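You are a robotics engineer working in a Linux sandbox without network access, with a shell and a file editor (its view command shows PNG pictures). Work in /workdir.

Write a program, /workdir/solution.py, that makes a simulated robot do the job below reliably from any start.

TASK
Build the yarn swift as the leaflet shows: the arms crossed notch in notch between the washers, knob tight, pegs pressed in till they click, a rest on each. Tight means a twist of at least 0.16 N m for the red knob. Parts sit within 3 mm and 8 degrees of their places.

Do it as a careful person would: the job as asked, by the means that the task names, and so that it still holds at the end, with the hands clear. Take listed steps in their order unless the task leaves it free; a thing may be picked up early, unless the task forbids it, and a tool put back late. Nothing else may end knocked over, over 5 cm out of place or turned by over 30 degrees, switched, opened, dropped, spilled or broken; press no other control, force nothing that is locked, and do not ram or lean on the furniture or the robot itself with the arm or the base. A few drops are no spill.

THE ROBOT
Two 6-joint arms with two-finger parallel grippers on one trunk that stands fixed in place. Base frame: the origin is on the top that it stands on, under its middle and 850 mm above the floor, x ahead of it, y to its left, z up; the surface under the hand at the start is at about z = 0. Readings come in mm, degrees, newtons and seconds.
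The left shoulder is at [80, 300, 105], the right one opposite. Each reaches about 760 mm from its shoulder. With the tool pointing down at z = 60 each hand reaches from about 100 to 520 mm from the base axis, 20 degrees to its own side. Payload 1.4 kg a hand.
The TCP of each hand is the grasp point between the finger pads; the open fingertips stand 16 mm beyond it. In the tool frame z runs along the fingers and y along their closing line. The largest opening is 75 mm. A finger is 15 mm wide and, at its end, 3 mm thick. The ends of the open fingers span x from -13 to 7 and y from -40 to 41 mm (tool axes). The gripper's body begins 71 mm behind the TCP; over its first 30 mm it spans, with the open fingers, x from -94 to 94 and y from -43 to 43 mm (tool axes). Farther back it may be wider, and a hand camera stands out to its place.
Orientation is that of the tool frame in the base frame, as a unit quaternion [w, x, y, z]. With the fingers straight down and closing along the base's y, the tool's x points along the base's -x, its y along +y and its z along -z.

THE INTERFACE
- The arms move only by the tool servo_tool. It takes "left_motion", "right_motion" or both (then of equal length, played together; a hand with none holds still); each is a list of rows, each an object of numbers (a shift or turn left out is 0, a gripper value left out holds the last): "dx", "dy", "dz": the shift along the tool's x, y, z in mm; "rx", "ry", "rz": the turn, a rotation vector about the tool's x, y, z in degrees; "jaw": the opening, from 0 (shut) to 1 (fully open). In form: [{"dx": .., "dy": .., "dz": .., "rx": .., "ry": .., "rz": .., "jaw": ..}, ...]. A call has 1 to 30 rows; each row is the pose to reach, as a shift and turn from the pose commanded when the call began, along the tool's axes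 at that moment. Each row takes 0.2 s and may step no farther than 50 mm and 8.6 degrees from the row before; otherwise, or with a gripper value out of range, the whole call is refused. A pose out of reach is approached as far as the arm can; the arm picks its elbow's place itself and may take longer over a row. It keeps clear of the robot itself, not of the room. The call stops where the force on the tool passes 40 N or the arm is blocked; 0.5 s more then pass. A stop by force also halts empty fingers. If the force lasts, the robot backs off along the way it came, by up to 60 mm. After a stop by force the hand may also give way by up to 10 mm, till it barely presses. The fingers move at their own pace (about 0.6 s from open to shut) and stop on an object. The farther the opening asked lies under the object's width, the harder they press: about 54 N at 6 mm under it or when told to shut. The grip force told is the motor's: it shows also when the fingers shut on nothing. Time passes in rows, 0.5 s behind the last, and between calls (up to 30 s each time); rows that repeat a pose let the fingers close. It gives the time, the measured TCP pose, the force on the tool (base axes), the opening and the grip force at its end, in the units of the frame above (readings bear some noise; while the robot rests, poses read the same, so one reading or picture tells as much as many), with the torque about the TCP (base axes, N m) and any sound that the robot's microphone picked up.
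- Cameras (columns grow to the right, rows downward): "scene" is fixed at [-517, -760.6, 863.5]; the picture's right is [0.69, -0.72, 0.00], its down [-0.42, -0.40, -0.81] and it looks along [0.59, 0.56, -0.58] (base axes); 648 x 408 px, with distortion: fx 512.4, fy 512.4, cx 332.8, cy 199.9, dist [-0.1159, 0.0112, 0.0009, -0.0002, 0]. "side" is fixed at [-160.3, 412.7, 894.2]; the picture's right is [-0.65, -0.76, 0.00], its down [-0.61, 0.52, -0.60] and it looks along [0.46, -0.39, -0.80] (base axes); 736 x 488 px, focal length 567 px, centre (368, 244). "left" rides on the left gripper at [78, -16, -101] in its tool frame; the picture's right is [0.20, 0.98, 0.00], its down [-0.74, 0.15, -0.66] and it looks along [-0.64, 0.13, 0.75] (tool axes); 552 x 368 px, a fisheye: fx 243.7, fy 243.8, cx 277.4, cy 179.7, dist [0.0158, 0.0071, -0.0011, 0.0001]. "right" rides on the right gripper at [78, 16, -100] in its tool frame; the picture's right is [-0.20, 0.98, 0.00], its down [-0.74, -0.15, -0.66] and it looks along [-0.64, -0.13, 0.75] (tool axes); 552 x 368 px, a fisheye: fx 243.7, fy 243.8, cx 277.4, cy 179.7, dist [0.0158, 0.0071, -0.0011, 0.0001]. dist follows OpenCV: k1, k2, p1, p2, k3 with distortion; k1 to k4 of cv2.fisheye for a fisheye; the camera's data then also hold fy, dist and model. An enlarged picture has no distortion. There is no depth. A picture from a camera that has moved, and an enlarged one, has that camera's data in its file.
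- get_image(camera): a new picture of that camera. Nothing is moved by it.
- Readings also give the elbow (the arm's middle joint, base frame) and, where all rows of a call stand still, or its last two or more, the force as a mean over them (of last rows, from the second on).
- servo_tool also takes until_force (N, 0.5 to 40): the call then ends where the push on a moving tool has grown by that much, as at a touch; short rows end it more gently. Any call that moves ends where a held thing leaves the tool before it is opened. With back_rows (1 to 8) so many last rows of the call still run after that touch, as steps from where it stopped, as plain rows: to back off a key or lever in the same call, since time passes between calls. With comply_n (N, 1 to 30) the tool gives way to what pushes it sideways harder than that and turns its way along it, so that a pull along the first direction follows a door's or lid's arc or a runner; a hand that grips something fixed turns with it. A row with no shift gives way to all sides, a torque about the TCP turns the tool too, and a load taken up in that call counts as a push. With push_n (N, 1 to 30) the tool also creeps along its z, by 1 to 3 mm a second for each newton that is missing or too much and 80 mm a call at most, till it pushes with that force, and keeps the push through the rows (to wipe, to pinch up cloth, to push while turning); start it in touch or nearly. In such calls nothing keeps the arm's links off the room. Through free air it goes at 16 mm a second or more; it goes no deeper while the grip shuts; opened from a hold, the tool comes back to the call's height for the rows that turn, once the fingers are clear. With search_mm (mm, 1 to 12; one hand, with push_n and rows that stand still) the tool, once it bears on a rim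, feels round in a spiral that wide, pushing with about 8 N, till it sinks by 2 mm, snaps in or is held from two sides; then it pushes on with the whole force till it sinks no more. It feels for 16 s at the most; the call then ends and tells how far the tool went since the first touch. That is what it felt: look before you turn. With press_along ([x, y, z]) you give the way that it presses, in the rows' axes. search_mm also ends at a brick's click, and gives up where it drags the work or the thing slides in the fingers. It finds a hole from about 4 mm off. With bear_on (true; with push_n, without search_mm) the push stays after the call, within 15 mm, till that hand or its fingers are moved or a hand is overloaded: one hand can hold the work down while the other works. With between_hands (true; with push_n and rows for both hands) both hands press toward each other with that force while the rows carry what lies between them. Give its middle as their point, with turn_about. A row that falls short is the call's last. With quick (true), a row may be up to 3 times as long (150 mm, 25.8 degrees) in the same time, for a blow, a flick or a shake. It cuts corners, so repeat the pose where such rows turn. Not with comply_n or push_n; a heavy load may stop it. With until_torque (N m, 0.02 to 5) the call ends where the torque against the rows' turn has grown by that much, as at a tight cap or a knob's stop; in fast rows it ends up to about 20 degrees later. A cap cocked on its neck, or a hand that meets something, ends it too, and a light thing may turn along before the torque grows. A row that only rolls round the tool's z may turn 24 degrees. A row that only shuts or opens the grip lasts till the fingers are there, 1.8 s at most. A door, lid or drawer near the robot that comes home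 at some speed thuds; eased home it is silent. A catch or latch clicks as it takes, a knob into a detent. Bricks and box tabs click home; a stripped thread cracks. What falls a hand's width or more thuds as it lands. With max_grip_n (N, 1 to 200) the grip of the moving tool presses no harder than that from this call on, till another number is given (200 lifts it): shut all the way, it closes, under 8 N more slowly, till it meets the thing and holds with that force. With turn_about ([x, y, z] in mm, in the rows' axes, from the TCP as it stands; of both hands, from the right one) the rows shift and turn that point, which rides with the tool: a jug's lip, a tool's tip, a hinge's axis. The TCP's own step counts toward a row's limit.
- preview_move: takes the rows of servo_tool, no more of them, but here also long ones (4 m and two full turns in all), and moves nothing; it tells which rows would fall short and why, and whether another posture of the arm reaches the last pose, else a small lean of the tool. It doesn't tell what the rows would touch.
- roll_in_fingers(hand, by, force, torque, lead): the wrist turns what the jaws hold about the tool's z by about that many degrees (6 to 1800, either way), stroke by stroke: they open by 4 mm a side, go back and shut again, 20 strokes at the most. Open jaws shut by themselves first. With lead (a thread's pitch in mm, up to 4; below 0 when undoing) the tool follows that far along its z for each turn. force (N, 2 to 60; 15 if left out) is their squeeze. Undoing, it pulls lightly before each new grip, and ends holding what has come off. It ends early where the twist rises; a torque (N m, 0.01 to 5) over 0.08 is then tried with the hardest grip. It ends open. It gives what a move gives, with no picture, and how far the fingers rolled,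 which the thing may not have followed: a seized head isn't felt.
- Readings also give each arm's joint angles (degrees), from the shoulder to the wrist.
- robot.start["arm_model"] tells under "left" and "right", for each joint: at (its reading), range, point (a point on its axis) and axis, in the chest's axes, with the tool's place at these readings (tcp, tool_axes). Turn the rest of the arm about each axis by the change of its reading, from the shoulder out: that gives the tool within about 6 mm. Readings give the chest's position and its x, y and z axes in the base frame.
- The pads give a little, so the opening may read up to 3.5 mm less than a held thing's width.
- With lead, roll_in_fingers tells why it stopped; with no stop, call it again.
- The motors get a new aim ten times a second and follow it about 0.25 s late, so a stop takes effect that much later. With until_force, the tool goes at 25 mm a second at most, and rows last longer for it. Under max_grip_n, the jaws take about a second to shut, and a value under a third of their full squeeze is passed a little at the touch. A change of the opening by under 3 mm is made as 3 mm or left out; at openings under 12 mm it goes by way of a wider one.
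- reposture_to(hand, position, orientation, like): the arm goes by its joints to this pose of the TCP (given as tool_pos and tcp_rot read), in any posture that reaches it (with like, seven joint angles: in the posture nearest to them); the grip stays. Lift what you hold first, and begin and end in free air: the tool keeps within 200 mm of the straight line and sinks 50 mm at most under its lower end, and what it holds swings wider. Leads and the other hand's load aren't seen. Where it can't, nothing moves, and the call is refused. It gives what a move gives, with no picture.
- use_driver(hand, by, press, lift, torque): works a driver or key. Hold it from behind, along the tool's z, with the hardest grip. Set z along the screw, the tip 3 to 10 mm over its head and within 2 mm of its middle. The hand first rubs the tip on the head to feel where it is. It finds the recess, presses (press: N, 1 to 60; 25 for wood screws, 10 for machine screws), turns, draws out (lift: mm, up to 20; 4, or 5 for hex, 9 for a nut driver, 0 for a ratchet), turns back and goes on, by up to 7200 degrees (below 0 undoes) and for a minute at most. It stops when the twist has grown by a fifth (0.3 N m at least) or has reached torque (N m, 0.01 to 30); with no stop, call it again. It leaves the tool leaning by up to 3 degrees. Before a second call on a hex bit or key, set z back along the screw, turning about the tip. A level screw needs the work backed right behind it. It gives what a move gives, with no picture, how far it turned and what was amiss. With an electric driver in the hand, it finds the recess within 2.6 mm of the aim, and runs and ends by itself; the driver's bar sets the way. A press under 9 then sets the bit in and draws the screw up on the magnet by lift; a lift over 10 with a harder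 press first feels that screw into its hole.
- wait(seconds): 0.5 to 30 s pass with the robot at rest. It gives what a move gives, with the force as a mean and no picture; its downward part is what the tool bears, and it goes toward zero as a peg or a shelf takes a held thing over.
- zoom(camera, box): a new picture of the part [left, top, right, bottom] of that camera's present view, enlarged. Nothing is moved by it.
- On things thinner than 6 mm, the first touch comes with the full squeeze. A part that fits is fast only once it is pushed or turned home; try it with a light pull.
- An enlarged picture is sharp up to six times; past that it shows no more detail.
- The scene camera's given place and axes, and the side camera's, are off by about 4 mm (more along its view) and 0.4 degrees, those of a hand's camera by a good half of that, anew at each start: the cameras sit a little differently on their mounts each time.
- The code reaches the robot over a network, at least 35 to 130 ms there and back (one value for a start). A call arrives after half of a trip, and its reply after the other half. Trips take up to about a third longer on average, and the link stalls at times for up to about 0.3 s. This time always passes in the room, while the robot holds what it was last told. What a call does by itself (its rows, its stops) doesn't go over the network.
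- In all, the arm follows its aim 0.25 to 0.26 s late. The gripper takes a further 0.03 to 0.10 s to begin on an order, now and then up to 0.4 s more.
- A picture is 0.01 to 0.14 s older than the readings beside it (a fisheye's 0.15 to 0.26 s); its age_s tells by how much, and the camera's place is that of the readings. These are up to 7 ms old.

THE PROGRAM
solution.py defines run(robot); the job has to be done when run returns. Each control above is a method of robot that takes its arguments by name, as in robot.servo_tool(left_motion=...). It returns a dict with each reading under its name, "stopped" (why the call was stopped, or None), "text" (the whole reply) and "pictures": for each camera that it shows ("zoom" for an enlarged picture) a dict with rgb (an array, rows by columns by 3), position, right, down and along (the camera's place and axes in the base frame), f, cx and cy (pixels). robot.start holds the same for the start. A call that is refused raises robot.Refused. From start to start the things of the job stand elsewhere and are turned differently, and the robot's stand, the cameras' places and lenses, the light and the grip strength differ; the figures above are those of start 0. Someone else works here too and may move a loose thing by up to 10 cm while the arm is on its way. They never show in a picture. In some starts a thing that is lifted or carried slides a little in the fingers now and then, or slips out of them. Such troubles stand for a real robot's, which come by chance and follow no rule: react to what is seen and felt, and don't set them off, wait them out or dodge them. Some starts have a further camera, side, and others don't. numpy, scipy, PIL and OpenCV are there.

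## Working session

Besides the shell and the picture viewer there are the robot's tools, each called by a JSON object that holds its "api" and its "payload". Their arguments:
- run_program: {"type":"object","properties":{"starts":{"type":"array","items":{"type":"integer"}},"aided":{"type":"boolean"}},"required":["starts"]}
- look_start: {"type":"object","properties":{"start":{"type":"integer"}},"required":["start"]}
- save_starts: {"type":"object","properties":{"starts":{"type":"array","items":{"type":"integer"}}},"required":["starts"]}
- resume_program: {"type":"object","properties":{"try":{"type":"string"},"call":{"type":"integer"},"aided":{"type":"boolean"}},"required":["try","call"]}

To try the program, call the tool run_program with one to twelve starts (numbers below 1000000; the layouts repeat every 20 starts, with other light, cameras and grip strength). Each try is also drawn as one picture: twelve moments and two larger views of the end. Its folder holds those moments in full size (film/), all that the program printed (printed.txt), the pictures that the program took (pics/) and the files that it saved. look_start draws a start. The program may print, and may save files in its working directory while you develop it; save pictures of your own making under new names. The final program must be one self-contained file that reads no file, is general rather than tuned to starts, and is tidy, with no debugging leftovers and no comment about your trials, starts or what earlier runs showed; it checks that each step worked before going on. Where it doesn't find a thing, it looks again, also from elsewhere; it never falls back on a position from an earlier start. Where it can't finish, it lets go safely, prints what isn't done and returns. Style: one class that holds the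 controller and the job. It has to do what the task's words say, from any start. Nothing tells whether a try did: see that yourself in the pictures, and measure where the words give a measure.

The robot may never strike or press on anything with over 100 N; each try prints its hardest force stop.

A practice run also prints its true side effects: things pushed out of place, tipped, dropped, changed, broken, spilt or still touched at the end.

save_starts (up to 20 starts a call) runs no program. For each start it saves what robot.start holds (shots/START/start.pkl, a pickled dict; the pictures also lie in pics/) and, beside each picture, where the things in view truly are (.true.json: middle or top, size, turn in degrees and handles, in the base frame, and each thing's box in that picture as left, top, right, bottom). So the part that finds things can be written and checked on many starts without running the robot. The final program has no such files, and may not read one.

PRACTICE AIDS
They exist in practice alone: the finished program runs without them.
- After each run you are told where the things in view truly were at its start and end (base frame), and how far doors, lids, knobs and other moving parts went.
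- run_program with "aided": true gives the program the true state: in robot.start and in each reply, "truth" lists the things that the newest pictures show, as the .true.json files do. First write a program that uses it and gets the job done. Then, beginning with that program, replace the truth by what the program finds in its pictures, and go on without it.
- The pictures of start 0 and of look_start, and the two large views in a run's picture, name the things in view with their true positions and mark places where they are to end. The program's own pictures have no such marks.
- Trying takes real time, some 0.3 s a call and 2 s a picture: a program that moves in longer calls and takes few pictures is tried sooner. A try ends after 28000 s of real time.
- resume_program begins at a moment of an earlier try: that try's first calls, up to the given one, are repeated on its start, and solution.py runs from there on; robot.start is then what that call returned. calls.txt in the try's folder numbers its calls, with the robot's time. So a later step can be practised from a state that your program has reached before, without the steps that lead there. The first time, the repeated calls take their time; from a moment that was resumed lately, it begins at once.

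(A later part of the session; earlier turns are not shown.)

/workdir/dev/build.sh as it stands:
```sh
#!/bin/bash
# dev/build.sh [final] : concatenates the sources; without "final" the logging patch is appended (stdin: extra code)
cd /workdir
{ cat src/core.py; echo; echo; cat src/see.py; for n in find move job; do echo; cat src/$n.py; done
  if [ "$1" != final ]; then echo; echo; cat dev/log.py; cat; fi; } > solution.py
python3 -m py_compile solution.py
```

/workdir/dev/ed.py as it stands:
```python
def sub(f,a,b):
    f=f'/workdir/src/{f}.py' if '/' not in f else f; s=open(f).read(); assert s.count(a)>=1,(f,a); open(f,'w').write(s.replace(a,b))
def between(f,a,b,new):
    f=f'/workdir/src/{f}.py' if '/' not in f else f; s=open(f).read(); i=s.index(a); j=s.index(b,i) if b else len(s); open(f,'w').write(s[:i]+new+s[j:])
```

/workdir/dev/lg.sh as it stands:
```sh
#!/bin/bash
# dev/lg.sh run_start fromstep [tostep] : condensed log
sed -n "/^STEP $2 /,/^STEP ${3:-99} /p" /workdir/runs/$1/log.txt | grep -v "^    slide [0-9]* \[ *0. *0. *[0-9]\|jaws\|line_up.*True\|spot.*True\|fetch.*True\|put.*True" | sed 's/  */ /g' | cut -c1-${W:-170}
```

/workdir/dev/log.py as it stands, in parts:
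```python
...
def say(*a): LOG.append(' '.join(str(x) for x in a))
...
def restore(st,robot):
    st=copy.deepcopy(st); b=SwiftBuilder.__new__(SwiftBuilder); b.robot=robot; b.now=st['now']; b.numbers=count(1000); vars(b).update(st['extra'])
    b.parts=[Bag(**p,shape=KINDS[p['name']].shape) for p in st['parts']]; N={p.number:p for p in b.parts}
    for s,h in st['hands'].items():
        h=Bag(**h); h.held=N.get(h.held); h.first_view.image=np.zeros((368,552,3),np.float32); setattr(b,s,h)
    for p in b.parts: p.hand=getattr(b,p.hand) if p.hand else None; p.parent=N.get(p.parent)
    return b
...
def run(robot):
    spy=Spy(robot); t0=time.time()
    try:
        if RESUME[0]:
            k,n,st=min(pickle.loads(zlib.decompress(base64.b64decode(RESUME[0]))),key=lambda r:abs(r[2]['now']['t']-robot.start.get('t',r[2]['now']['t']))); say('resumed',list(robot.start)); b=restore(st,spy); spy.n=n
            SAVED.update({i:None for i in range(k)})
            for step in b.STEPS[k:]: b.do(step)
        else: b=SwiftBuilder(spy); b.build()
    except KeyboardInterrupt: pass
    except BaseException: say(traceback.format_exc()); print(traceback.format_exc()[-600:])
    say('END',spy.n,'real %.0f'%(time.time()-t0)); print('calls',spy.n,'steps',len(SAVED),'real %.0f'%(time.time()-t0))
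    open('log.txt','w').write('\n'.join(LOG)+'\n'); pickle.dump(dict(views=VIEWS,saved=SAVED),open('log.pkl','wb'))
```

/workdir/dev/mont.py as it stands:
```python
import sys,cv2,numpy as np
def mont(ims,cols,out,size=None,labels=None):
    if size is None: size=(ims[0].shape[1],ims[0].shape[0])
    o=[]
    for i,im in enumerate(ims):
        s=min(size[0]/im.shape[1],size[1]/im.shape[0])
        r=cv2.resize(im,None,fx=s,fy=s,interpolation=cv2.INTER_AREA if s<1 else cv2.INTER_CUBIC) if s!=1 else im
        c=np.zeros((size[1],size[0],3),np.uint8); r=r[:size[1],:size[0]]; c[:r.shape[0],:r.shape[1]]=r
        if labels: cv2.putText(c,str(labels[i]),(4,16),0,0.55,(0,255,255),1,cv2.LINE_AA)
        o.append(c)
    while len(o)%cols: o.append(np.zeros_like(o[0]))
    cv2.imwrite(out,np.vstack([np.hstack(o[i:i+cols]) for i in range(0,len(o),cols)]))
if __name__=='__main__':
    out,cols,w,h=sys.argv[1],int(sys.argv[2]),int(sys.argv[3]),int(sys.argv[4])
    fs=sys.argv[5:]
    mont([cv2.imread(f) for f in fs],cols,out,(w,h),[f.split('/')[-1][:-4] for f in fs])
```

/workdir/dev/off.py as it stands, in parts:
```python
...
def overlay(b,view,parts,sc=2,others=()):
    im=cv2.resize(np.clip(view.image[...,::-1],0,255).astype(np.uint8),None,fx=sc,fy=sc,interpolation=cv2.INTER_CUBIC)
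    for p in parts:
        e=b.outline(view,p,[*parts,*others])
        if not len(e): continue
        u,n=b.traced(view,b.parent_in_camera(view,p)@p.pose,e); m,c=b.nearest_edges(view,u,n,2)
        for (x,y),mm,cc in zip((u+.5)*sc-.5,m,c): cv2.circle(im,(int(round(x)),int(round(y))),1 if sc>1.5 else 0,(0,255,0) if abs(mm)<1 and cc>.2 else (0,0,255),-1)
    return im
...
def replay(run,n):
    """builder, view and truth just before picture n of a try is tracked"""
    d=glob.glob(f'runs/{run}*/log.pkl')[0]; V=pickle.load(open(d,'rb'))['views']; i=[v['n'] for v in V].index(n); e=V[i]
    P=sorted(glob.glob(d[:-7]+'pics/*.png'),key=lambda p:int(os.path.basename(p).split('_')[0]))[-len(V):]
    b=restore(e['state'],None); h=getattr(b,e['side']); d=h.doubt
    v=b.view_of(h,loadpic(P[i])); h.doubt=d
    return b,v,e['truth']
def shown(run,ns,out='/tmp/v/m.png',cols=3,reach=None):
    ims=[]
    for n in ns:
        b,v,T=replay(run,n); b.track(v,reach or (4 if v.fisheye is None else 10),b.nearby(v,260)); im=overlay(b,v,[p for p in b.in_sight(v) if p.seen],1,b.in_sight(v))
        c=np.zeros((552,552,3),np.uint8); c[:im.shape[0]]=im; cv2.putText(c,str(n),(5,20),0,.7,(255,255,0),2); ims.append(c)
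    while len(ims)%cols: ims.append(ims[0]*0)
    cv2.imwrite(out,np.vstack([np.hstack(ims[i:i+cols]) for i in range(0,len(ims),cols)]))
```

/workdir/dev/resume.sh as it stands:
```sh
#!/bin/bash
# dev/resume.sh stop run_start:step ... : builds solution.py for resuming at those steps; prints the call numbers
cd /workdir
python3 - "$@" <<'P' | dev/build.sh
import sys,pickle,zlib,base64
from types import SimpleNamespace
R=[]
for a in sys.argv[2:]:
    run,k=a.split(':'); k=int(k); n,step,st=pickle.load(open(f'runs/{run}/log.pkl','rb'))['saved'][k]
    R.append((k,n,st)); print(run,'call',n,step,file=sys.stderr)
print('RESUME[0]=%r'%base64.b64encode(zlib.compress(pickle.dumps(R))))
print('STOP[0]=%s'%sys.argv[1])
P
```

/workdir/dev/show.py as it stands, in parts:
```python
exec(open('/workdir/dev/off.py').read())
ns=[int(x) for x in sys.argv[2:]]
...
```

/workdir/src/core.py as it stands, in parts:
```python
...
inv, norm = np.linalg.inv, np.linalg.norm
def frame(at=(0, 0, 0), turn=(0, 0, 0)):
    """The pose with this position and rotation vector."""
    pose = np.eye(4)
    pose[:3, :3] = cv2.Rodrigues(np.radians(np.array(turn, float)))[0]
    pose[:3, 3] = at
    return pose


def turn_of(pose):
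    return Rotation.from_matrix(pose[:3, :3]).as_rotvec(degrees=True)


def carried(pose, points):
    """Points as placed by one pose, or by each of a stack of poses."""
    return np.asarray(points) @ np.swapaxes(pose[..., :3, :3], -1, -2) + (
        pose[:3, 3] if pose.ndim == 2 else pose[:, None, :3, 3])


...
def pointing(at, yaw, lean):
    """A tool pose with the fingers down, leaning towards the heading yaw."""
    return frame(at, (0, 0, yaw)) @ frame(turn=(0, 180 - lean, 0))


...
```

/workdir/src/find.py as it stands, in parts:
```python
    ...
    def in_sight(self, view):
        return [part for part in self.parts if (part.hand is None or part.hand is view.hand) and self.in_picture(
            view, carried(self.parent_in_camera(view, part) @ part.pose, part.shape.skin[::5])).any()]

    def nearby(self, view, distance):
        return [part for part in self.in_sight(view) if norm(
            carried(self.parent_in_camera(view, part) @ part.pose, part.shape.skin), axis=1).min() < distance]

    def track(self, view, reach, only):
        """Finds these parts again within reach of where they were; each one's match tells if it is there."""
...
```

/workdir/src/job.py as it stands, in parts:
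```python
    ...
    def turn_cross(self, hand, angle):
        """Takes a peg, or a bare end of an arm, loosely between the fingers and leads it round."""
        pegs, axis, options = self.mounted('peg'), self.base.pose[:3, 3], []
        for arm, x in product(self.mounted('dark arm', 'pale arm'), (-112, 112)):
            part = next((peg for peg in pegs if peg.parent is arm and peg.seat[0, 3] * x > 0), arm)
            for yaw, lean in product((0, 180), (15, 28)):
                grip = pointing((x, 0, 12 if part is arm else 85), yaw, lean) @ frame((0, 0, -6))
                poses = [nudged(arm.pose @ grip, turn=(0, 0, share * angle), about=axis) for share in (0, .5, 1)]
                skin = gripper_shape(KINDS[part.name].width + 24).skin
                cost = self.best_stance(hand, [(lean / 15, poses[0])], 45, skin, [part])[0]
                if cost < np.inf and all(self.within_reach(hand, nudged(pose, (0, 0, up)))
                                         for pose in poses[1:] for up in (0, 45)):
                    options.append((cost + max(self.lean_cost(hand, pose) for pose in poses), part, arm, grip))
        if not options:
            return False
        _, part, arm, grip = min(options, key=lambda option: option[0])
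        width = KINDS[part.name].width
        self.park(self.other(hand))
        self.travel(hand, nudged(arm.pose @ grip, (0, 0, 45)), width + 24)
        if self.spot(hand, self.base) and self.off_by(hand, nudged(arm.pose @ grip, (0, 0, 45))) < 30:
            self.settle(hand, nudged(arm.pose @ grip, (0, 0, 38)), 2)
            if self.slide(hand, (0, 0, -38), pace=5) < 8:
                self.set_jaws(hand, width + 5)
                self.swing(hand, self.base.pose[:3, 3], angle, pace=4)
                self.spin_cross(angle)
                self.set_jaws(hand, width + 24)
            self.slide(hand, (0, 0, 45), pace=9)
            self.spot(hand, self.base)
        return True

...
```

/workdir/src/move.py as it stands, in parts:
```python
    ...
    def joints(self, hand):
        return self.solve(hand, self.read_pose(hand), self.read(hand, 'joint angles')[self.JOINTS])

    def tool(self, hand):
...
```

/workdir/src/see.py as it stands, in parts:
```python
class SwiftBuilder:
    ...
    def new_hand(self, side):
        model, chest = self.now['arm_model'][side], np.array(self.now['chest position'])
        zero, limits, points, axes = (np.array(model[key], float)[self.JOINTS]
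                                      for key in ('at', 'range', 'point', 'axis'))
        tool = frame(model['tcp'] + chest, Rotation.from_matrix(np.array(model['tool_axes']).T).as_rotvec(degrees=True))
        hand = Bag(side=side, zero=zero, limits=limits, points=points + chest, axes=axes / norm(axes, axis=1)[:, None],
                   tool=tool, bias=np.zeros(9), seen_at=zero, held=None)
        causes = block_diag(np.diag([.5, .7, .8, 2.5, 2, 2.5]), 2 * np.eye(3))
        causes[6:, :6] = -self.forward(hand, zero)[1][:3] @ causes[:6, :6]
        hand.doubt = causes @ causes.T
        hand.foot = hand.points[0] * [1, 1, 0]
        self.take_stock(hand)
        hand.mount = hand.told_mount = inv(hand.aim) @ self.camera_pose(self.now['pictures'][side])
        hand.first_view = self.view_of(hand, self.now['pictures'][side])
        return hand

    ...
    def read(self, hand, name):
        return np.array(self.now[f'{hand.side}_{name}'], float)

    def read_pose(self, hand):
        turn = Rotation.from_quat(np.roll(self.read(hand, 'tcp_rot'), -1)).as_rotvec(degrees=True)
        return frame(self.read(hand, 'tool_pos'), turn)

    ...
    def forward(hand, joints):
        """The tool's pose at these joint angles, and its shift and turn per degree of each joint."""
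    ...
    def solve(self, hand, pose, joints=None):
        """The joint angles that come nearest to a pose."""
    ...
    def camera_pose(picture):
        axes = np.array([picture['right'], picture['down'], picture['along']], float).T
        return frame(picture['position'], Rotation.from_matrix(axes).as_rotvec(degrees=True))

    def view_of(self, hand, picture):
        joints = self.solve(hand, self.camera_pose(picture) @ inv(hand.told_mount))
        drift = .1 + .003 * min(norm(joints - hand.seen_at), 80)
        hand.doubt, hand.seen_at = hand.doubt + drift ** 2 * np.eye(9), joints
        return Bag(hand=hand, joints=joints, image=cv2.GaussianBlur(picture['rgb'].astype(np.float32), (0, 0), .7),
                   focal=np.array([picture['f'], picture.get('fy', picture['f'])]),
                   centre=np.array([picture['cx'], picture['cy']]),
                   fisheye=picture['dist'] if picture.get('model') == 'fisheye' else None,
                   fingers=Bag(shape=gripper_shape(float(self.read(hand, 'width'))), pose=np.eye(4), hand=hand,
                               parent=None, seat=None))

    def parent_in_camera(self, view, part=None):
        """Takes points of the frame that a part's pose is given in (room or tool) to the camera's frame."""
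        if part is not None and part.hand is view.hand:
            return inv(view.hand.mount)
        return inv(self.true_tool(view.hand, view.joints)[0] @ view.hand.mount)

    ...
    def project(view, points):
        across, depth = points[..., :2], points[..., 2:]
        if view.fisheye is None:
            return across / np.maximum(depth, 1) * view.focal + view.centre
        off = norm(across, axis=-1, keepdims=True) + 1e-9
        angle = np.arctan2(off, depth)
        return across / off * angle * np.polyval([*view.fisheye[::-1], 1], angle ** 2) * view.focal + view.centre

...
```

```bash
cd /workdir && head -1 runs/025_start0/log.txt | cut -c1-300; W=200 dev/lg.sh 025_start0 6
```

```text
resumed ['stopped', 'text', 't', 'left_tool_pos', 'left_tcp_rot', 'left_force', 'left_ft_torque', 'left_width', 'left_grasp_force', 'left_joint angles', 'left_elbow', 'right_tool_pos', 'right_tcp_rot', 'right_force', 'right_ft_torque', 'right_width', 'right_grasp_force', 'right_joint angles', 'right
STEP 6 peg call 231 t 486.4
 plan peg 2.7 right [ 344. -289. 17.] 15
 travel 232 right [ 343. -289. 161.9] yaw 0 lean 15 True err [ 4.7 0.3 -2.6]
 track 233 F 10 peg87/216[-3.3,-2.8,-0.6] peg84/89 peg82/88 peg59/228
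 settle 236 off 0.6 trim [-0.5 -1.6 1. -0.1 0.1 0.7]
 track 237 Z 4 peg80/224[-3.5,-0.8,-0.4]
 settle 239 off 1.1 trim [-0. -1.6 0.9 -0.1 0.4 1.2]
 track 240 Z 4 peg79/224[-3.9,-0.8,-0.4]
 slide 241 [ 0. 0. -35.8] short 1.5 lat [0.5 0.4] F [1.3 2.5 1.6] T [-0.06 0.06 -0.02] w 32.2 0.2
 travel 245 right [ 255. -137.8 178.1] yaw 77 lean 17 True err [-2. -3.5 4.2]
 track 246 F 10 ^pal97/220y77.4(-14) bas77/362[-7.5,1.9,0.5] *peg71/163[-2.9,1.9,-0.5]
 settle 250 off 0.6 trim [ 0.5 -0.9 0.5 -0.5 0.6 1.8]
 track 251 Z 4 ^pal97/140[-6.7,-0.2,0.7]y77.1(-14) bas44/203[-6.5,-0.2,0.8] *peg96/92[-3.2,-0.9,-0.2]
 settle 256 off 1.6 trim [ 0.5 -1. 0.5 -0.5 0.4 1.6]
 track 257 Z 4 ^pal97/149[-6.3,-0.8,0.3]y77.1(-14) bas72/202[-6.1,-0.2,0.5] *peg96/92[-3.3,-0.9,-0.8]
 settle 262 off 1.2 trim [ 0.5 -0.8 0.4 -0.4 0.4 1.7]
 track 263 Z 4 ^pal98/142[-5.8,-0.6,0.0]y77.0(-14) bas72/202[-5.6,-0.1,0.4] *peg82/94[-3.7,-0.7,-1.5]
 settle 264 off 0.3 trim [ 0.5 -0.8 0.4 -0.4 0.4 1.7]
 track 265 Z 4 ^pal97/146[-5.7,-1.3,0.2]y77.0(-14) bas71/204[-5.4,-0.8,0.4] *peg95/92[-3.2,-1.5,0.1]
 push 267 7 [-1.6 -0.9 5.8] [ 0.6 -0.7 -0.4] z 154.3 F [ 2. 1.3 12.6] T [-0.09 0.04 0.01] w 12.7 54.2 
 track 268 Z 4 ^pal96/173y77.0(-14) bas77/365[-5.1,-0.4,0.3] *peg98/113[-3.6,-1.7,1.3]
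 tenon -1.2 [-1. -0.4 10.8] [-0.1 -0.5 12.2] 3.5682513130220865 [-0.7 0.5 0. ]
 insert 269 False 
 travel 270 right [ 251.7 -137.8 171.4] yaw 77 lean 18 True err [-3.2 -1.2 -0.9]
 track 271 F 10 ^pal92/193y77.3(-14) bas77/363[-4.1,-1.7,0.5] *peg80/166[-2.9,-3.3,1.8]
 settle 274 off 0.5 trim [ 0.3 -1. 0.7 -0.6 0.4 1.5]
 track 275 Z 4 ^pal99/138[-5.3,-1.2,0.5]y77.4(-14) bas74/191[-5.2,-0.9,0.7] *peg100/92[-2.6,-1.6,1.2]
 settle 278 off 0.6 trim [ 0.3 -1. 0.5 -0.5 0.4 1.6]
 track 279 Z 4 ^pal97/135[-5.6,-1.7,0.5]y77.4(-14) bas72/199[-5.5,-1.4,0.6] *peg98/92[-3.4,-1.9,1.2]
 push 281 7 [-0.3 -1.5 1.3] [ 0.3 -0.3 -0.6] z 148.8 F [2.2 1.4 8.8] T [-0.04 -0.02 -0.04] w 12.7 54.0 
 track 282 Z 4 ^pal96/164y77.2(-14) ^dar88/26y-13.1(76) bas75/368[-5.1,-0.8,0.3] *peg98/92[-3.5,-2.0,1.5]
 tenon 6.0 [-0.1 1. 4.7] [0.1 0.9 5. ] 3.2417977744481123 [-0.7 0.7 0. ]
 push 283 10 [-0.6 -0.8 1.7] [ 0.6 -0.7 -0.5] z 147.2 F [ 2.4 0.8 11.7] T [ 0.01 0.01 -0.05] w 12.7 54.6 
 ! 284 servo_tool None snap []
 push 284 13 [-0.2 -1.2 -0. ] [ 0.4 -0.7 -0.6] z 145.5 F [ 1.1 1.9 11.5] T [ 0.03 -0.02 -0.02] w 12.7 54.0 snap
 insert 285 True 
 track 288 F 10 ^pal91/235y77.2(-14) bas79/345[-4.6,-2.9,0.4] ^peg73/213
STEP 7 peg call 288 t 604.0
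 travel 289 right [387.8 -47.5 122.9] yaw -13 lean 16 True err [0.4 2.9 5.2]
 track 290 F 10 ^pal100/33y77.2(-14) ^dar81/155y-12.9(76) bas100/38[-3.8,-4.1,0.5]
 settle 292 off 0.6 trim [-0.2 -1.4 0.5 -0.3 0.5 1.1]
 slide 293 [ 0. 0. -38.] short -0.3 lat [0. 0.2] F [5.7 5.2 1.3] T [-0.06 0.01 0. ] w 53.6 0.0
 swing 295 60 True [ 0.5 2.8 11.3] yaw 48 F [-1.4 -1.3 1.2] T [-0.09 0.02 -0.05] w 34.7 0.0
 track 298 F 10 ^pal100/22y-45.7(44) ^dar66/152y45.1(-47) bas95/23[-5.5,-2.0,0.6]
 turn_cross 298 True 60
 plan peg 4.3 right [ 333.4 -349.2 17. ] 15
 travel 299 right [ 332.8 -348.2 161.9] yaw -44 lean 15 True err [ 2.7 -3.4 2.5]
 track 300 F 10 res98/186 peg82/156 peg82/158 peg80/170[-2.9,-3.6,-0.5]
 settle 304 off 0.8 trim [-0.5 -1.9 1.3 -0.2 0.3 0.8]
 track 305 Z 4 peg80/212[-3.8,-2.5,-0.1]
 slide 306 [ 0. 0. -33.2] short -0.7 lat [-0.8 -0.3] F [ 3. -0.6 1.9] T [ 0. 0.05 -0.04] w 31.6 0.1
 travel 310 right [ 194.1 -106.1 178.6] yaw 45 lean 17 True err [ -2.5 -10.3 -2.4]
 track 311 F 10 ^dar94/145y45.2(-47) bas71/327[-8.6,2.9,0.5] *peg66/148[-2.4,3.9,2.7]
 settle 314 off 0.3 trim [ 0.7 -0.1 0. -0.3 0.9 1.6]
 track 315 Z 4 ^dar91/146[-8.1,1.4,0.5]y45.1(-47) bas69/232[-7.3,1.4,0.6] *peg94/93[-3.6,1.1,0.1]
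 settle 318 off 0.4 trim [ 0.7 -0.2 -0.1 -0.2 0.8 1.8]
 track 319 Z 4 ^dar91/140[-7.8,1.3,0.2]y45.2(-47) bas76/205[-7.3,1.1,0.5] *peg93/93[-3.3,0.5,-0.5]
 settle 320 off 0.6 trim [ 0.7 -0.2 -0.1 -0.2 0.8 1.8]
 track 321 Z 4 ^dar93/145[-7.9,0.8,0.1]y45.2(-47) bas71/206[-7.4,0.5,0.4] *peg94/91[-3.7,0.1,0.2]
 push 323 7 [-1.9 0. 4.4] [ 0.8 -0.6 0.4] z 153.2 F [ 0.7 1.8 10.2] T [-0.06 -0.03 0. ] w 12.7 53.9 
 track 324 Z 4 ^pal96/33y-45.0(44) ^dar97/177y45.0(-46) bas77/371[-6.3,1.7,0.3] *peg98/93[-3.1,1.7,-1.0]
 tenon 0.0 [-0.7 -1.9 8.7] [-0.3 -2. 9.4] 2.774517064621894 [-0.9 0.9 0. ]
 insert 325 False 
 travel 326 right [ 192.2 -103. 172.5] yaw 45 lean 18 True err [-5.1 -0. -0.8]
 track 327 F 10 ^dar93/181y44.6(-46) bas69/363[-6.3,0.7,0.5] *peg84/159[-2.5,1.5,-1.3]
 settle 328 off 0.3 trim [ 0.7 -0.2 -0.1 -0.2 0.8 1.8]
 track 329 Z 4 ^dar95/146[-7.0,1.5,0.3]y45.0(-46) bas71/209[-6.9,1.2,0.6] *peg94/92[-3.9,0.7,-0.4]
 settle 330 off 0.4 trim [ 0.7 -0.2 -0.1 -0.2 0.8 1.8]
 track 331 Z 4 ^dar95/141[-6.9,1.5,0.3]y45.0(-46) bas70/205[-6.7,1.1,0.6] *peg94/93[-4.1,0.1,-0.6]
 push 333 7 [-0.7 -0.4 4.4] [ 0.7 -0.5 0.2] z 153.1 F [ 1. 1.2 10.4] T [-0.06 0.03 -0.04] w 12.7 54.2 
 track 334 Z 4 ^pal100/39y-45.1(44) ^dar98/177y44.8(-46) bas79/372[-6.0,1.6,0.3] *peg96/93[-3.6,0.7,-0.0]
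 tenon 0.1 [-1.4 -0.6 8.9] [-0.1 -0.8 10.9] 2.8851003094727665 [-0.7 0.8 0. ]
 insert 335 False 
 travel 336 right [ 192.2 -102.8 172.1] yaw 45 lean 18 True err [-5. 0.1 -2.5]
 track 337 F 10 ^dar95/179y44.3(-46) bas70/365[-5.9,0.4,0.5] *peg83/159[-2.2,1.2,-1.4]
 settle 341 off 0.2 trim [ 0.5 -0. -0. -0.2 0.7 1.6]
 track 342 Z 4 ^dar94/137[-6.6,1.3,0.3]y44.5(-46) bas75/206[-6.5,1.0,0.6] *peg93/93[-3.2,0.3,0.1]
 settle 343 off 0.6 trim [ 0.5 -0. -0. -0.2 0.7 1.6]
 track 344 Z 4 ^dar95/145[-6.5,1.1,0.2]y44.6(-46) bas72/209[-6.5,0.8,0.5] *peg96/91[-3.4,0.3,0.1]
 push 346 7 [-1. 0. -0.1] [ 0.3 -0.5 0.4] z 148.6 F [1.2 1.8 7.8] T [-0.03 -0.01 -0.01] w 12.7 53.8 
 track 347 Z 4 ^pal100/38y-45.6(43) ^dar96/172y44.0(-47) bas79/371[-6.7,2.1,0.4] *peg98/92[-4.0,1.4,-0.3]
 tenon 5.5 [-1.3 1. 3.4] [0.1 0.8 5.5] 2.701095190128165 [ 0.2 0.7 -0. ]
 push 348 10 [-0.4 0.1 0.7] [ 0.4 -0.6 0.2] z 147.4 F [ 0.6 1.9 11.6] T [-0.03 -0.02 -0.03] w 12.7 54.0 
 push 349 13 [-0.3 -0.2 -0.3] [ 0.4 -0.5 0.2] z 146.4 F [ 0.3 0.6 12.7] T [ 0. -0.04 -0.04] w 12.7 54.3 
 ! 350 servo_tool None snap []
 push 350 16 [-0.2 0.4 -4.4] [ 0.2 -0.4 0.3] z 142.4 F [ 0.1 0.5 13. ] T [ 0.02 -0.1 0. ] w 12.7 53.7 snap
 insert 351 True 
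 track 354 F 10 ^dar88/248y43.9(-47) bas71/349[-6.4,0.3,0.3] ^peg77/197
STEP 8 peg call 354 t 734.6
END 354 real 507
```

```bash
cd /workdir && export OMP_NUM_THREADS=1 && cat > dev/crop.py <<'E'
exec(open('/workdir/dev/off.py').read())
ims=[]
for n in map(int,sys.argv[2:]):
    b,v,T=replay(sys.argv[1],n); b.track(v,4,b.nearby(v,260)); p=v.hand.held
    im=overlay(b,v,[q for q in b.in_sight(v) if q.seen],4,b.in_sight(v)); u=b.project(v,carried(b.parent_in_camera(v,p)@p.pose,[(0,0,6)]))[0]*4
    x,y=int(np.clip(u[0]-200,0,2208-400)),int(np.clip(u[1]-200,0,2208-400)); c=np.clip(im[y:y+400,x:x+400]*1.4,0,255).astype(np.uint8); cv2.putText(c,str(n),(5,20),0,.7,(255,255,0),2); ims.append(c)
while len(ims)%4: ims.append(ims[0]*0)
cv2.imwrite('/tmp/v/m.png',np.vstack([np.hstack(ims[i:i+4]) for i in range(0,len(ims),4)]))
E
python3 dev/crop.py 025_start0 265 268 279 282 324 334 344 347
```

```text
(no output)
```

View /tmp/v/m.png

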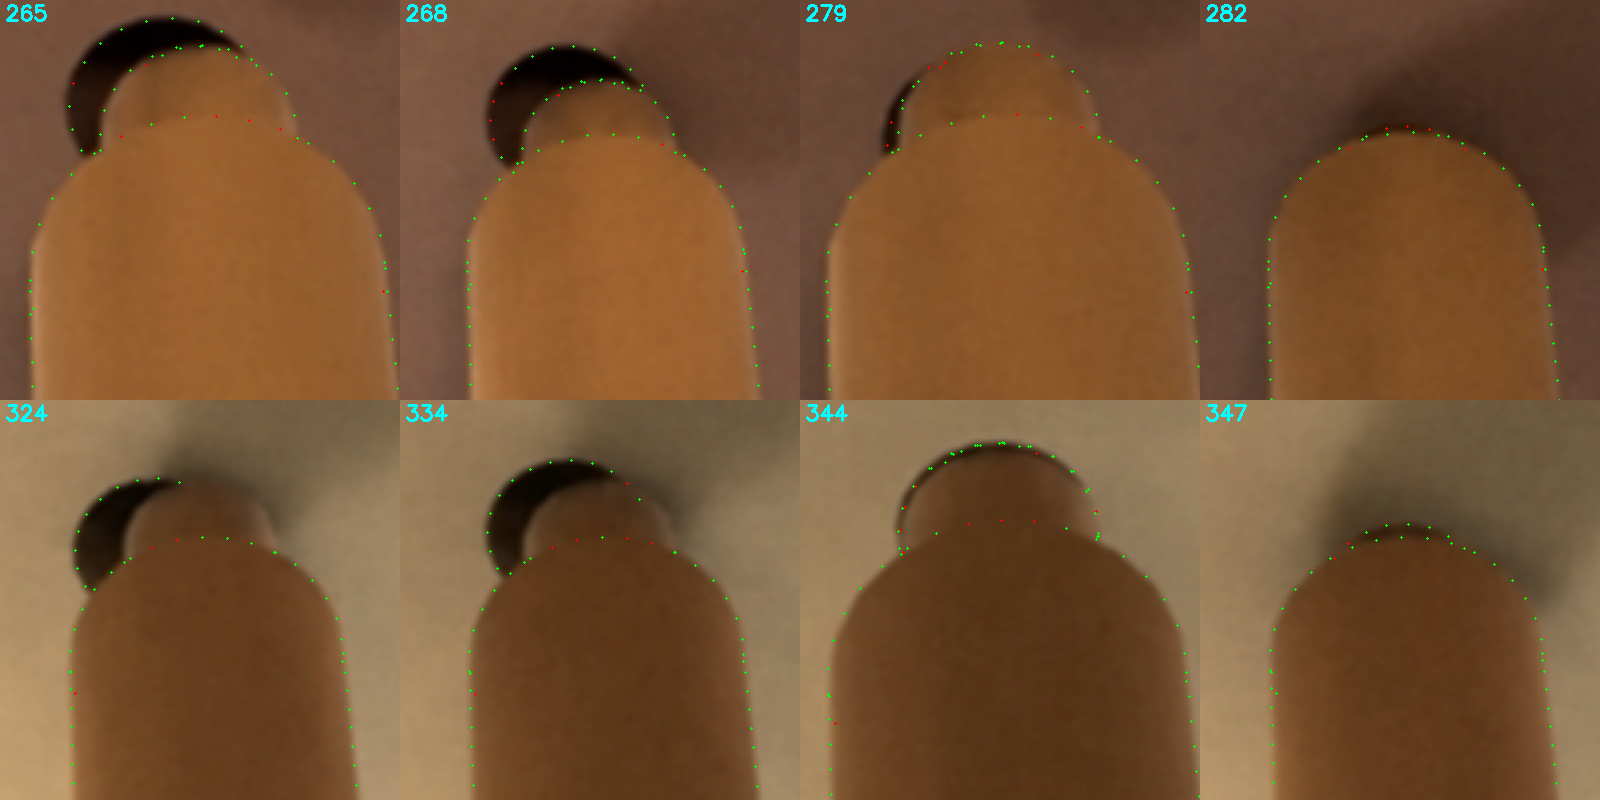

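```bash
cd /workdir && export OMP_NUM_THREADS=1 && cat > /tmp/a.py <<'E'
exec(open('/workdir/dev/off.py').read())
for run in ('025_start0','024_start0','024_start1','024_start2'):
    d=f'runs/{run}/log.pkl'; V=pickle.load(open(d,'rb'))['views']
    P=sorted(glob.glob(d[:-7]+'pics/*.png'),key=lambda p:int(os.path.basename(p).split('_')[0]))[-len(V):]
    R={'left':[],'right':[]}
    for e,p in zip(V,P):
        b=restore(e['state'],None); h=getattr(b,e['side']); pic=json.load(open(p[:-4]+'.json'))
        m=inv(b.read_pose(h))@b.camera_pose(pic)@inv(h.told_mount)
        fk=inv(b.read_pose(h))@b.forward(h,b.read(h,'joint angles')[b.JOINTS])[0]
        R[e['side']].append([*m[:3,3],*turn_of(m),*fk[:3,3],*turn_of(fk)])
    for s in R:
        if R[s]: a=np.array(R[s]); print(run,s,len(a),'mean',a.mean(0),'\n        sd',a.std(0))
print(pic, h.told_mount)
print({k:v for k,v in b.now.items() if k.startswith('right')})
E
python3 /tmp/a.py
```

```text
025_start0 right 32 mean [-0.22  0.74 -0.12  0.07  0.08 -0.04  0.03 -0.07 -0.12 -0.01 -0.    0.  ] 
        sd [0.23 0.27 0.18 0.06 0.07 0.04 0.24 0.22 0.2  0.06 0.06 0.05]
024_start0 left 36 mean [-0.02 -0.26 -0.2  -0.08  0.05 -0.02 -0.15 -0.16  0.03 -0.    0.02  0.01] 
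        sd [0.26 0.22 0.23 0.07 0.06 0.07 0.25 0.21 0.21 0.05 0.06 0.06]
024_start0 right 21 mean [-0.2   0.63 -0.11  0.08  0.1  -0.04  0.04 -0.1  -0.13 -0.02  0.   -0.01] 
        sd [0.22 0.31 0.19 0.05 0.09 0.04 0.25 0.2  0.22 0.06 0.06 0.06]
024_start1 left 34 mean [-0.12 -0.15 -0.12 -0.1   0.02 -0.11  0.2  -0.14  0.05 -0.01  0.03  0.  ] 
        sd [0.34 0.2  0.18 0.06 0.04 0.05 0.33 0.24 0.24 0.06 0.07 0.07]
024_start1 right 47 mean [ 0.37  0.08  0.02 -0.02 -0.05 -0.04  0.24  0.15  0.1   0.    0.01 -0.02] 
        sd [0.36 0.18 0.15 0.05 0.05 0.04 0.23 0.21 0.2  0.06 0.07 0.06]
024_start2 left 49 mean [-0.22 -0.31 -0.36 -0.05 -0.03  0.02  0.05  0.04 -0.05  0.01  0.    0.01] 
        sd [0.27 0.36 0.21 0.06 0.06 0.06 0.23 0.25 0.22 0.06 0.06 0.05]
024_start2 right 17 mean [ 0.1   0.44 -0.25 -0.02 -0.11 -0.04 -0.04  0.03  0.02 -0.   -0.   -0.01] 
        sd [0.24 0.4  0.24 0.06 0.06 0.04 0.22 0.19 0.19 0.05 0.05 0.05]
{'position': [170.3, -194.6, 257.1], 'right': [-0.5592, 0.8246, 0.0858], 'down': [0.5026, 0.2549, 0.8261], 'along': [0.6593, 0.505, -0.557], 'f': 243.7, 'cx': 277.4, 'cy': 179.7, 'fy': 243.8, 'dist': [0.0158, 0.0071, -0.0011, 0.0001], 'model': 'fisheye', 'age_s': 0.201} [[  -0.2    -0.74   -0.64   78.44]
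 [   0.98   -0.15   -0.13   15.46]
 [  -0.     -0.66    0.76 -101.3 ]
 [   0.      0.      0.      1.  ]]
{'right_tool_pos': [252.6, -130.5, 180.2], 'right_tcp_rot': [0.119, -0.38, 0.915, 0.067], 'right_force': [-3.3, -1.6, -3.9], 'right_ft_torque': [0.0, -0.08, -0.06], 'right_width': 27.8, 'right_grasp_force': 0.0, 'right_joint angles': [40.1, -6.8, 0.0, 97.7, 73.7, 86.9, -4.6], 'right_elbow': [50.9, -307.0, 366.9], "right joints allow a turn about the tool's z of": [130.0, -120.0]}
```

```bash
cd /workdir
cat > /tmp/e.py <<'E'
exec(open('/workdir/dev/ed.py').read())
sub('see',"bias=np.zeros(9), seen_at=zero, held=None)","bias=np.zeros(9), seen_at=zero, looks=0, held=None)")
sub('see','''        joints = self.solve(hand, self.camera_pose(picture) @ inv(hand.told_mount))
''','''        camera, hand.looks = self.camera_pose(picture), hand.looks + 1
        off = inv(self.forward(hand, self.joints(hand))[0] @ hand.told_mount) @ camera
        hand.told_mount = hand.told_mount @ frame(off[:3, 3] / hand.looks, turn_of(off) / hand.looks)
        joints = self.solve(hand, camera @ inv(hand.told_mount))
''')
sub('move','''        return self.solve(hand, self.read_pose(hand), self.read(hand, 'joint angles')[self.JOINTS])
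''','''        angles = self.read(hand, 'joint angles')[self.JOINTS]
        return (angles + self.solve(hand, self.read_pose(hand), angles)) / 2
''')
sub('job',"grip = pointing((x, 0, 12 if part is arm else 85), yaw, lean) @ frame((0, 0, -6))","grip = pointing((x, 0, 10 if part is arm else 85), yaw, lean)")
sub('/workdir/dev/log.py',"h=Bag(**h); h.held","h=Bag(**{'looks':0,**h}); h.held")
sub('/workdir/dev/log.py'," say('resumed',list(robot.start));","")
E
python3 /tmp/e.py; dev/resume.sh 99 025_start0:7 024_start2:6
```

```text
025_start0 call 288 peg
024_start2 call 285 peg
```

{"api": "resume_program", "payload": {"try": "024_start2", "call": 284, "aided": true}}

```text
start 2: the program ran to its end; ended at 1300 s after 319 calls; force stops 0; side effects: sw rest3 is still touched; picture: runs/026_start2/film.png
truly, at the start (base frame, mm): swift base middle [285.0, -20.0, 50.0], turned 0.0 degrees; dark swift arm middle [305.0, 289.0, 17.0], turned -90.0 degrees; nylon washer middle [235.0, 375.0, 13.0], turned -90.0 degrees; yarn rest middle [265.0, -226.0, 16.0], turned -90.0 degrees; yarn rest middle [265.0, -290.0, 16.0], turned -90.0 degrees; pale swift arm middle [395.0, 285.0, 17.0], turned -90.0 degrees; nylon washer middle [247.0, 277.0, 13.0], turned 148.0 degrees; yarn rest middle [265.0, -354.0, 16.0], turned -90.0 degrees; yarn rest middle [275.0, -418.0, 16.0], turned -94.0 degrees; swift peg middle [345.0, -226.0, 67.0], turned -90.0 degrees; swift peg middle [345.0, -290.0, 67.0], turned -90.0 degrees; swift peg middle [345.0, -354.0, 67.0], turned -90.0 degrees; swift peg middle [345.0, -418.0, 67.0], turned -90.0 degrees; red knob middle [235.0, 195.0, 20.0], turned -90.0 degrees; peg board middle [305.0, -322.0, 14.0],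 turned -90.0 degrees; arm board middle [305.0, 285.0, 4.0], turned -90.0 degrees
truly, at the end (base frame, mm): swift base middle [285.0, -20.0, 50.0], turned 0.0 degrees; dark swift arm middle [285.0, -20.0, 68.0], turned 142.0 degrees; nylon washer middle [285.0, -20.0, 82.0], turned 45.0 degrees; yarn rest middle [212.0, -118.0, 85.0], turned -94.0 degrees; yarn rest middle [196.0, 49.0, 85.0], turned -86.0 degrees; pale swift arm middle [285.0, -20.0, 68.0], turned -127.0 degrees; yarn rest middle [374.0, -89.0, 85.0], turned 11.0 degrees; yarn rest middle [381.0, 35.0, 211.0], turned -21.0 degrees; swift peg middle [353.0, 69.0, 116.0], turned 124.0 degrees; swift peg middle [196.0, 48.0, 116.0], turned -130.0 degrees; swift peg middle [374.0, -89.0, 116.0], turned 63.0 degrees; swift peg middle [173.0, -170.0, 7.0], turned -28.0 degrees; red knob middle [285.0, -20.0, 98.0], turned -136.0 degrees; yarn swift leaflet middle [600.0, 208.0, 133.0], turned -90.0 degrees; arm board middle [305.0, 285.0, 4.0], turned -90.0 degrees; parcel scale tare button middle [564.0, -145.0, 19.0], slid to -0.0 (shut 0.0, open 2.0)
truly, parts that move: label printer power switch turns from -7 (shut) to 7 (open) degrees: -7 at the start, -7 to -7 on the way, -7 at the end; eyelet press ram slides from 0 (shut) to 22 (open) mm: -0 at the start, -0 to -0 on the way, -0 at the end; work table second drawer slides from 0 (shut) to 296 (open) mm: 0 at the start, 0 to 0 on the way, 0 at the end; eyelet press lever turns from 0 (shut) to 50 (open) degrees: -0 at the start, -0 to -0 on the way, -0 at the end; parcel scale tare button slides from 0 (shut) to 2 (open) mm: -0 at the start, -0 to -0 on the way, -0 at the end
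Traceback (most recent call last):
  File "solution.py", line 1287, in run
    for step in b.STEPS[k:]: b.do(step)
                             ~~~~^^^^^^
  File "solution.py", line 1243, in g
    r=f(self,*a,**k)
  File "solution.py", line 1206, in do
    self.mount(step)
    ~~~~~~~~~~^^^^^^
  File "solution.py", line 1080, in mount
    raise RuntimeError(f'the {name} could not be mounted')
RuntimeError: the rest could not be mounted

calls 604 steps 14 real 1253
```

```bash
cd /workdir && grep -n "STEP\|tenon\|snap\|insert\|turn_cross\|plan\|put\|fetch" runs/026_start2/log.txt | sed 's/  */ /g' | cut -c1-130
```

```text
1:STEP 6 peg call 285 t 601.8
2: plan peg 4.9 right [ 335.3 -293.8 17. ] 15
17: fetch 298 True 
28: tenon 4.7 [-0.1 -0.4 6.3] [-0.1 -0.4 6.3] 3.4633923175190438 [-0.2 -0.4 -0. ]
31: ! 315 servo_tool None snap []
32: push 315 16 [ 0.1 -1.5 -1.1] [ 0.3 -0.8 -0.3] z 142.9 F [ 0.6 -0.2 14.2] T [ 0.04 -0.03 -0.03] w 12.5 54.2 snap
33: insert 316 True 
36: put 318 True 
39:STEP 7 peg call 319 t 667.1
51: turn_cross 328 True 60
52: plan peg 0.5 right [ 344.9 -291.4 16.9] 15
69: fetch 339 True 
80: tenon 5.3 [-1.4 0.3 3.4] [0. 0. 5.7] 3.269880808457595 [ 0.4 -0.2 0. ]
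84: ! 355 servo_tool None snap []
85: push 355 19 [ 1. 0.1 -3.9] [ 0.2 -0.4 0.1] z 139.5 F [ 0.1 -0.3 15.6] T [ 0.05 -0.13 -0.06] w 12.5 53.5 snap
86: insert 356 True 
89: put 358 True 
92:STEP 8 peg call 359 t 746.4
113: turn_cross 369 True 105
114: plan peg 3.1 right [ 341. -355.8 17.1] 15
125: fetch 378 True 
136: tenon 4.9 [-0.2 0.5 5.6] [0.1 0.5 6.1] 3.5287678960383606 [1.5 0.4 0. ]
139: ! 396 servo_tool None snap []
140: push 396 16 [ 0. -1.6 -1.8] [ 0.4 -0.2 0.3] z 143.6 F [-0.8 0. 13. ] T [ 0.13 -0.11 -0.08] w 12.8 54.0 snap
141: insert 397 True 
144: put 399 True 
147:STEP 9 peg call 400 t 837.5
159: turn_cross 409 True 90
160: plan peg 0.0 right [ 344.4 -360.2 17. ] 15
177: fetch 420 True 
190: tenon 4.4 [ 2. -0.7 3.6] [-0.1 -0.4 6.6] 2.9327625393779737 [-0.6 -2. -0. ]
194: ! 440 servo_tool None snap []
195: push 440 19 [ 0.3 -1.8 -5.1] [-0.1 -0.2 0.5] z 142.1 F [ 0.1 -0.1 15.6] T [ 0. -0.02 0.02] w 12.8 53.8 snap
196: insert 441 True 
199: put 443 True 
202:STEP 10 rest call 444 t 926.8
203: plan rest 3.7 right [ 262.3 -226. 8. ] 22
216: fetch 456 True 
237: insert 480 True 
240: put 482 True 
243:STEP 11 rest call 483 t 1029.8
244: plan rest 8.9 right [ 262. -291. 8.1] 22
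257: fetch 496 True 
266: insert 506 True 
269: put 508 True 
272:STEP 12 rest call 509 t 1097.2
273: plan rest 8.9 right [ 261.4 -356.1 8. ] 22
284: fetch 519 True 
301: insert 539 True 
304: put 541 True 
307:STEP 13 rest call 542 t 1178.1
308: turn_cross 542 False 105
314: turn_cross 544 True 60
315: turn_cross 544 False 105
321: turn_cross 546 True 60
322: turn_cross 546 False 105
328: turn_cross 548 True 60
329: turn_cross 548 False 105
335: turn_cross 550 True 60
336: plan rest 26.3 right [ 268.8 -423.2 7.8] 29
349: fetch 561 True 
380: put 573 False 
456: for step in b.STEPS[k:]: b.do(step)
```

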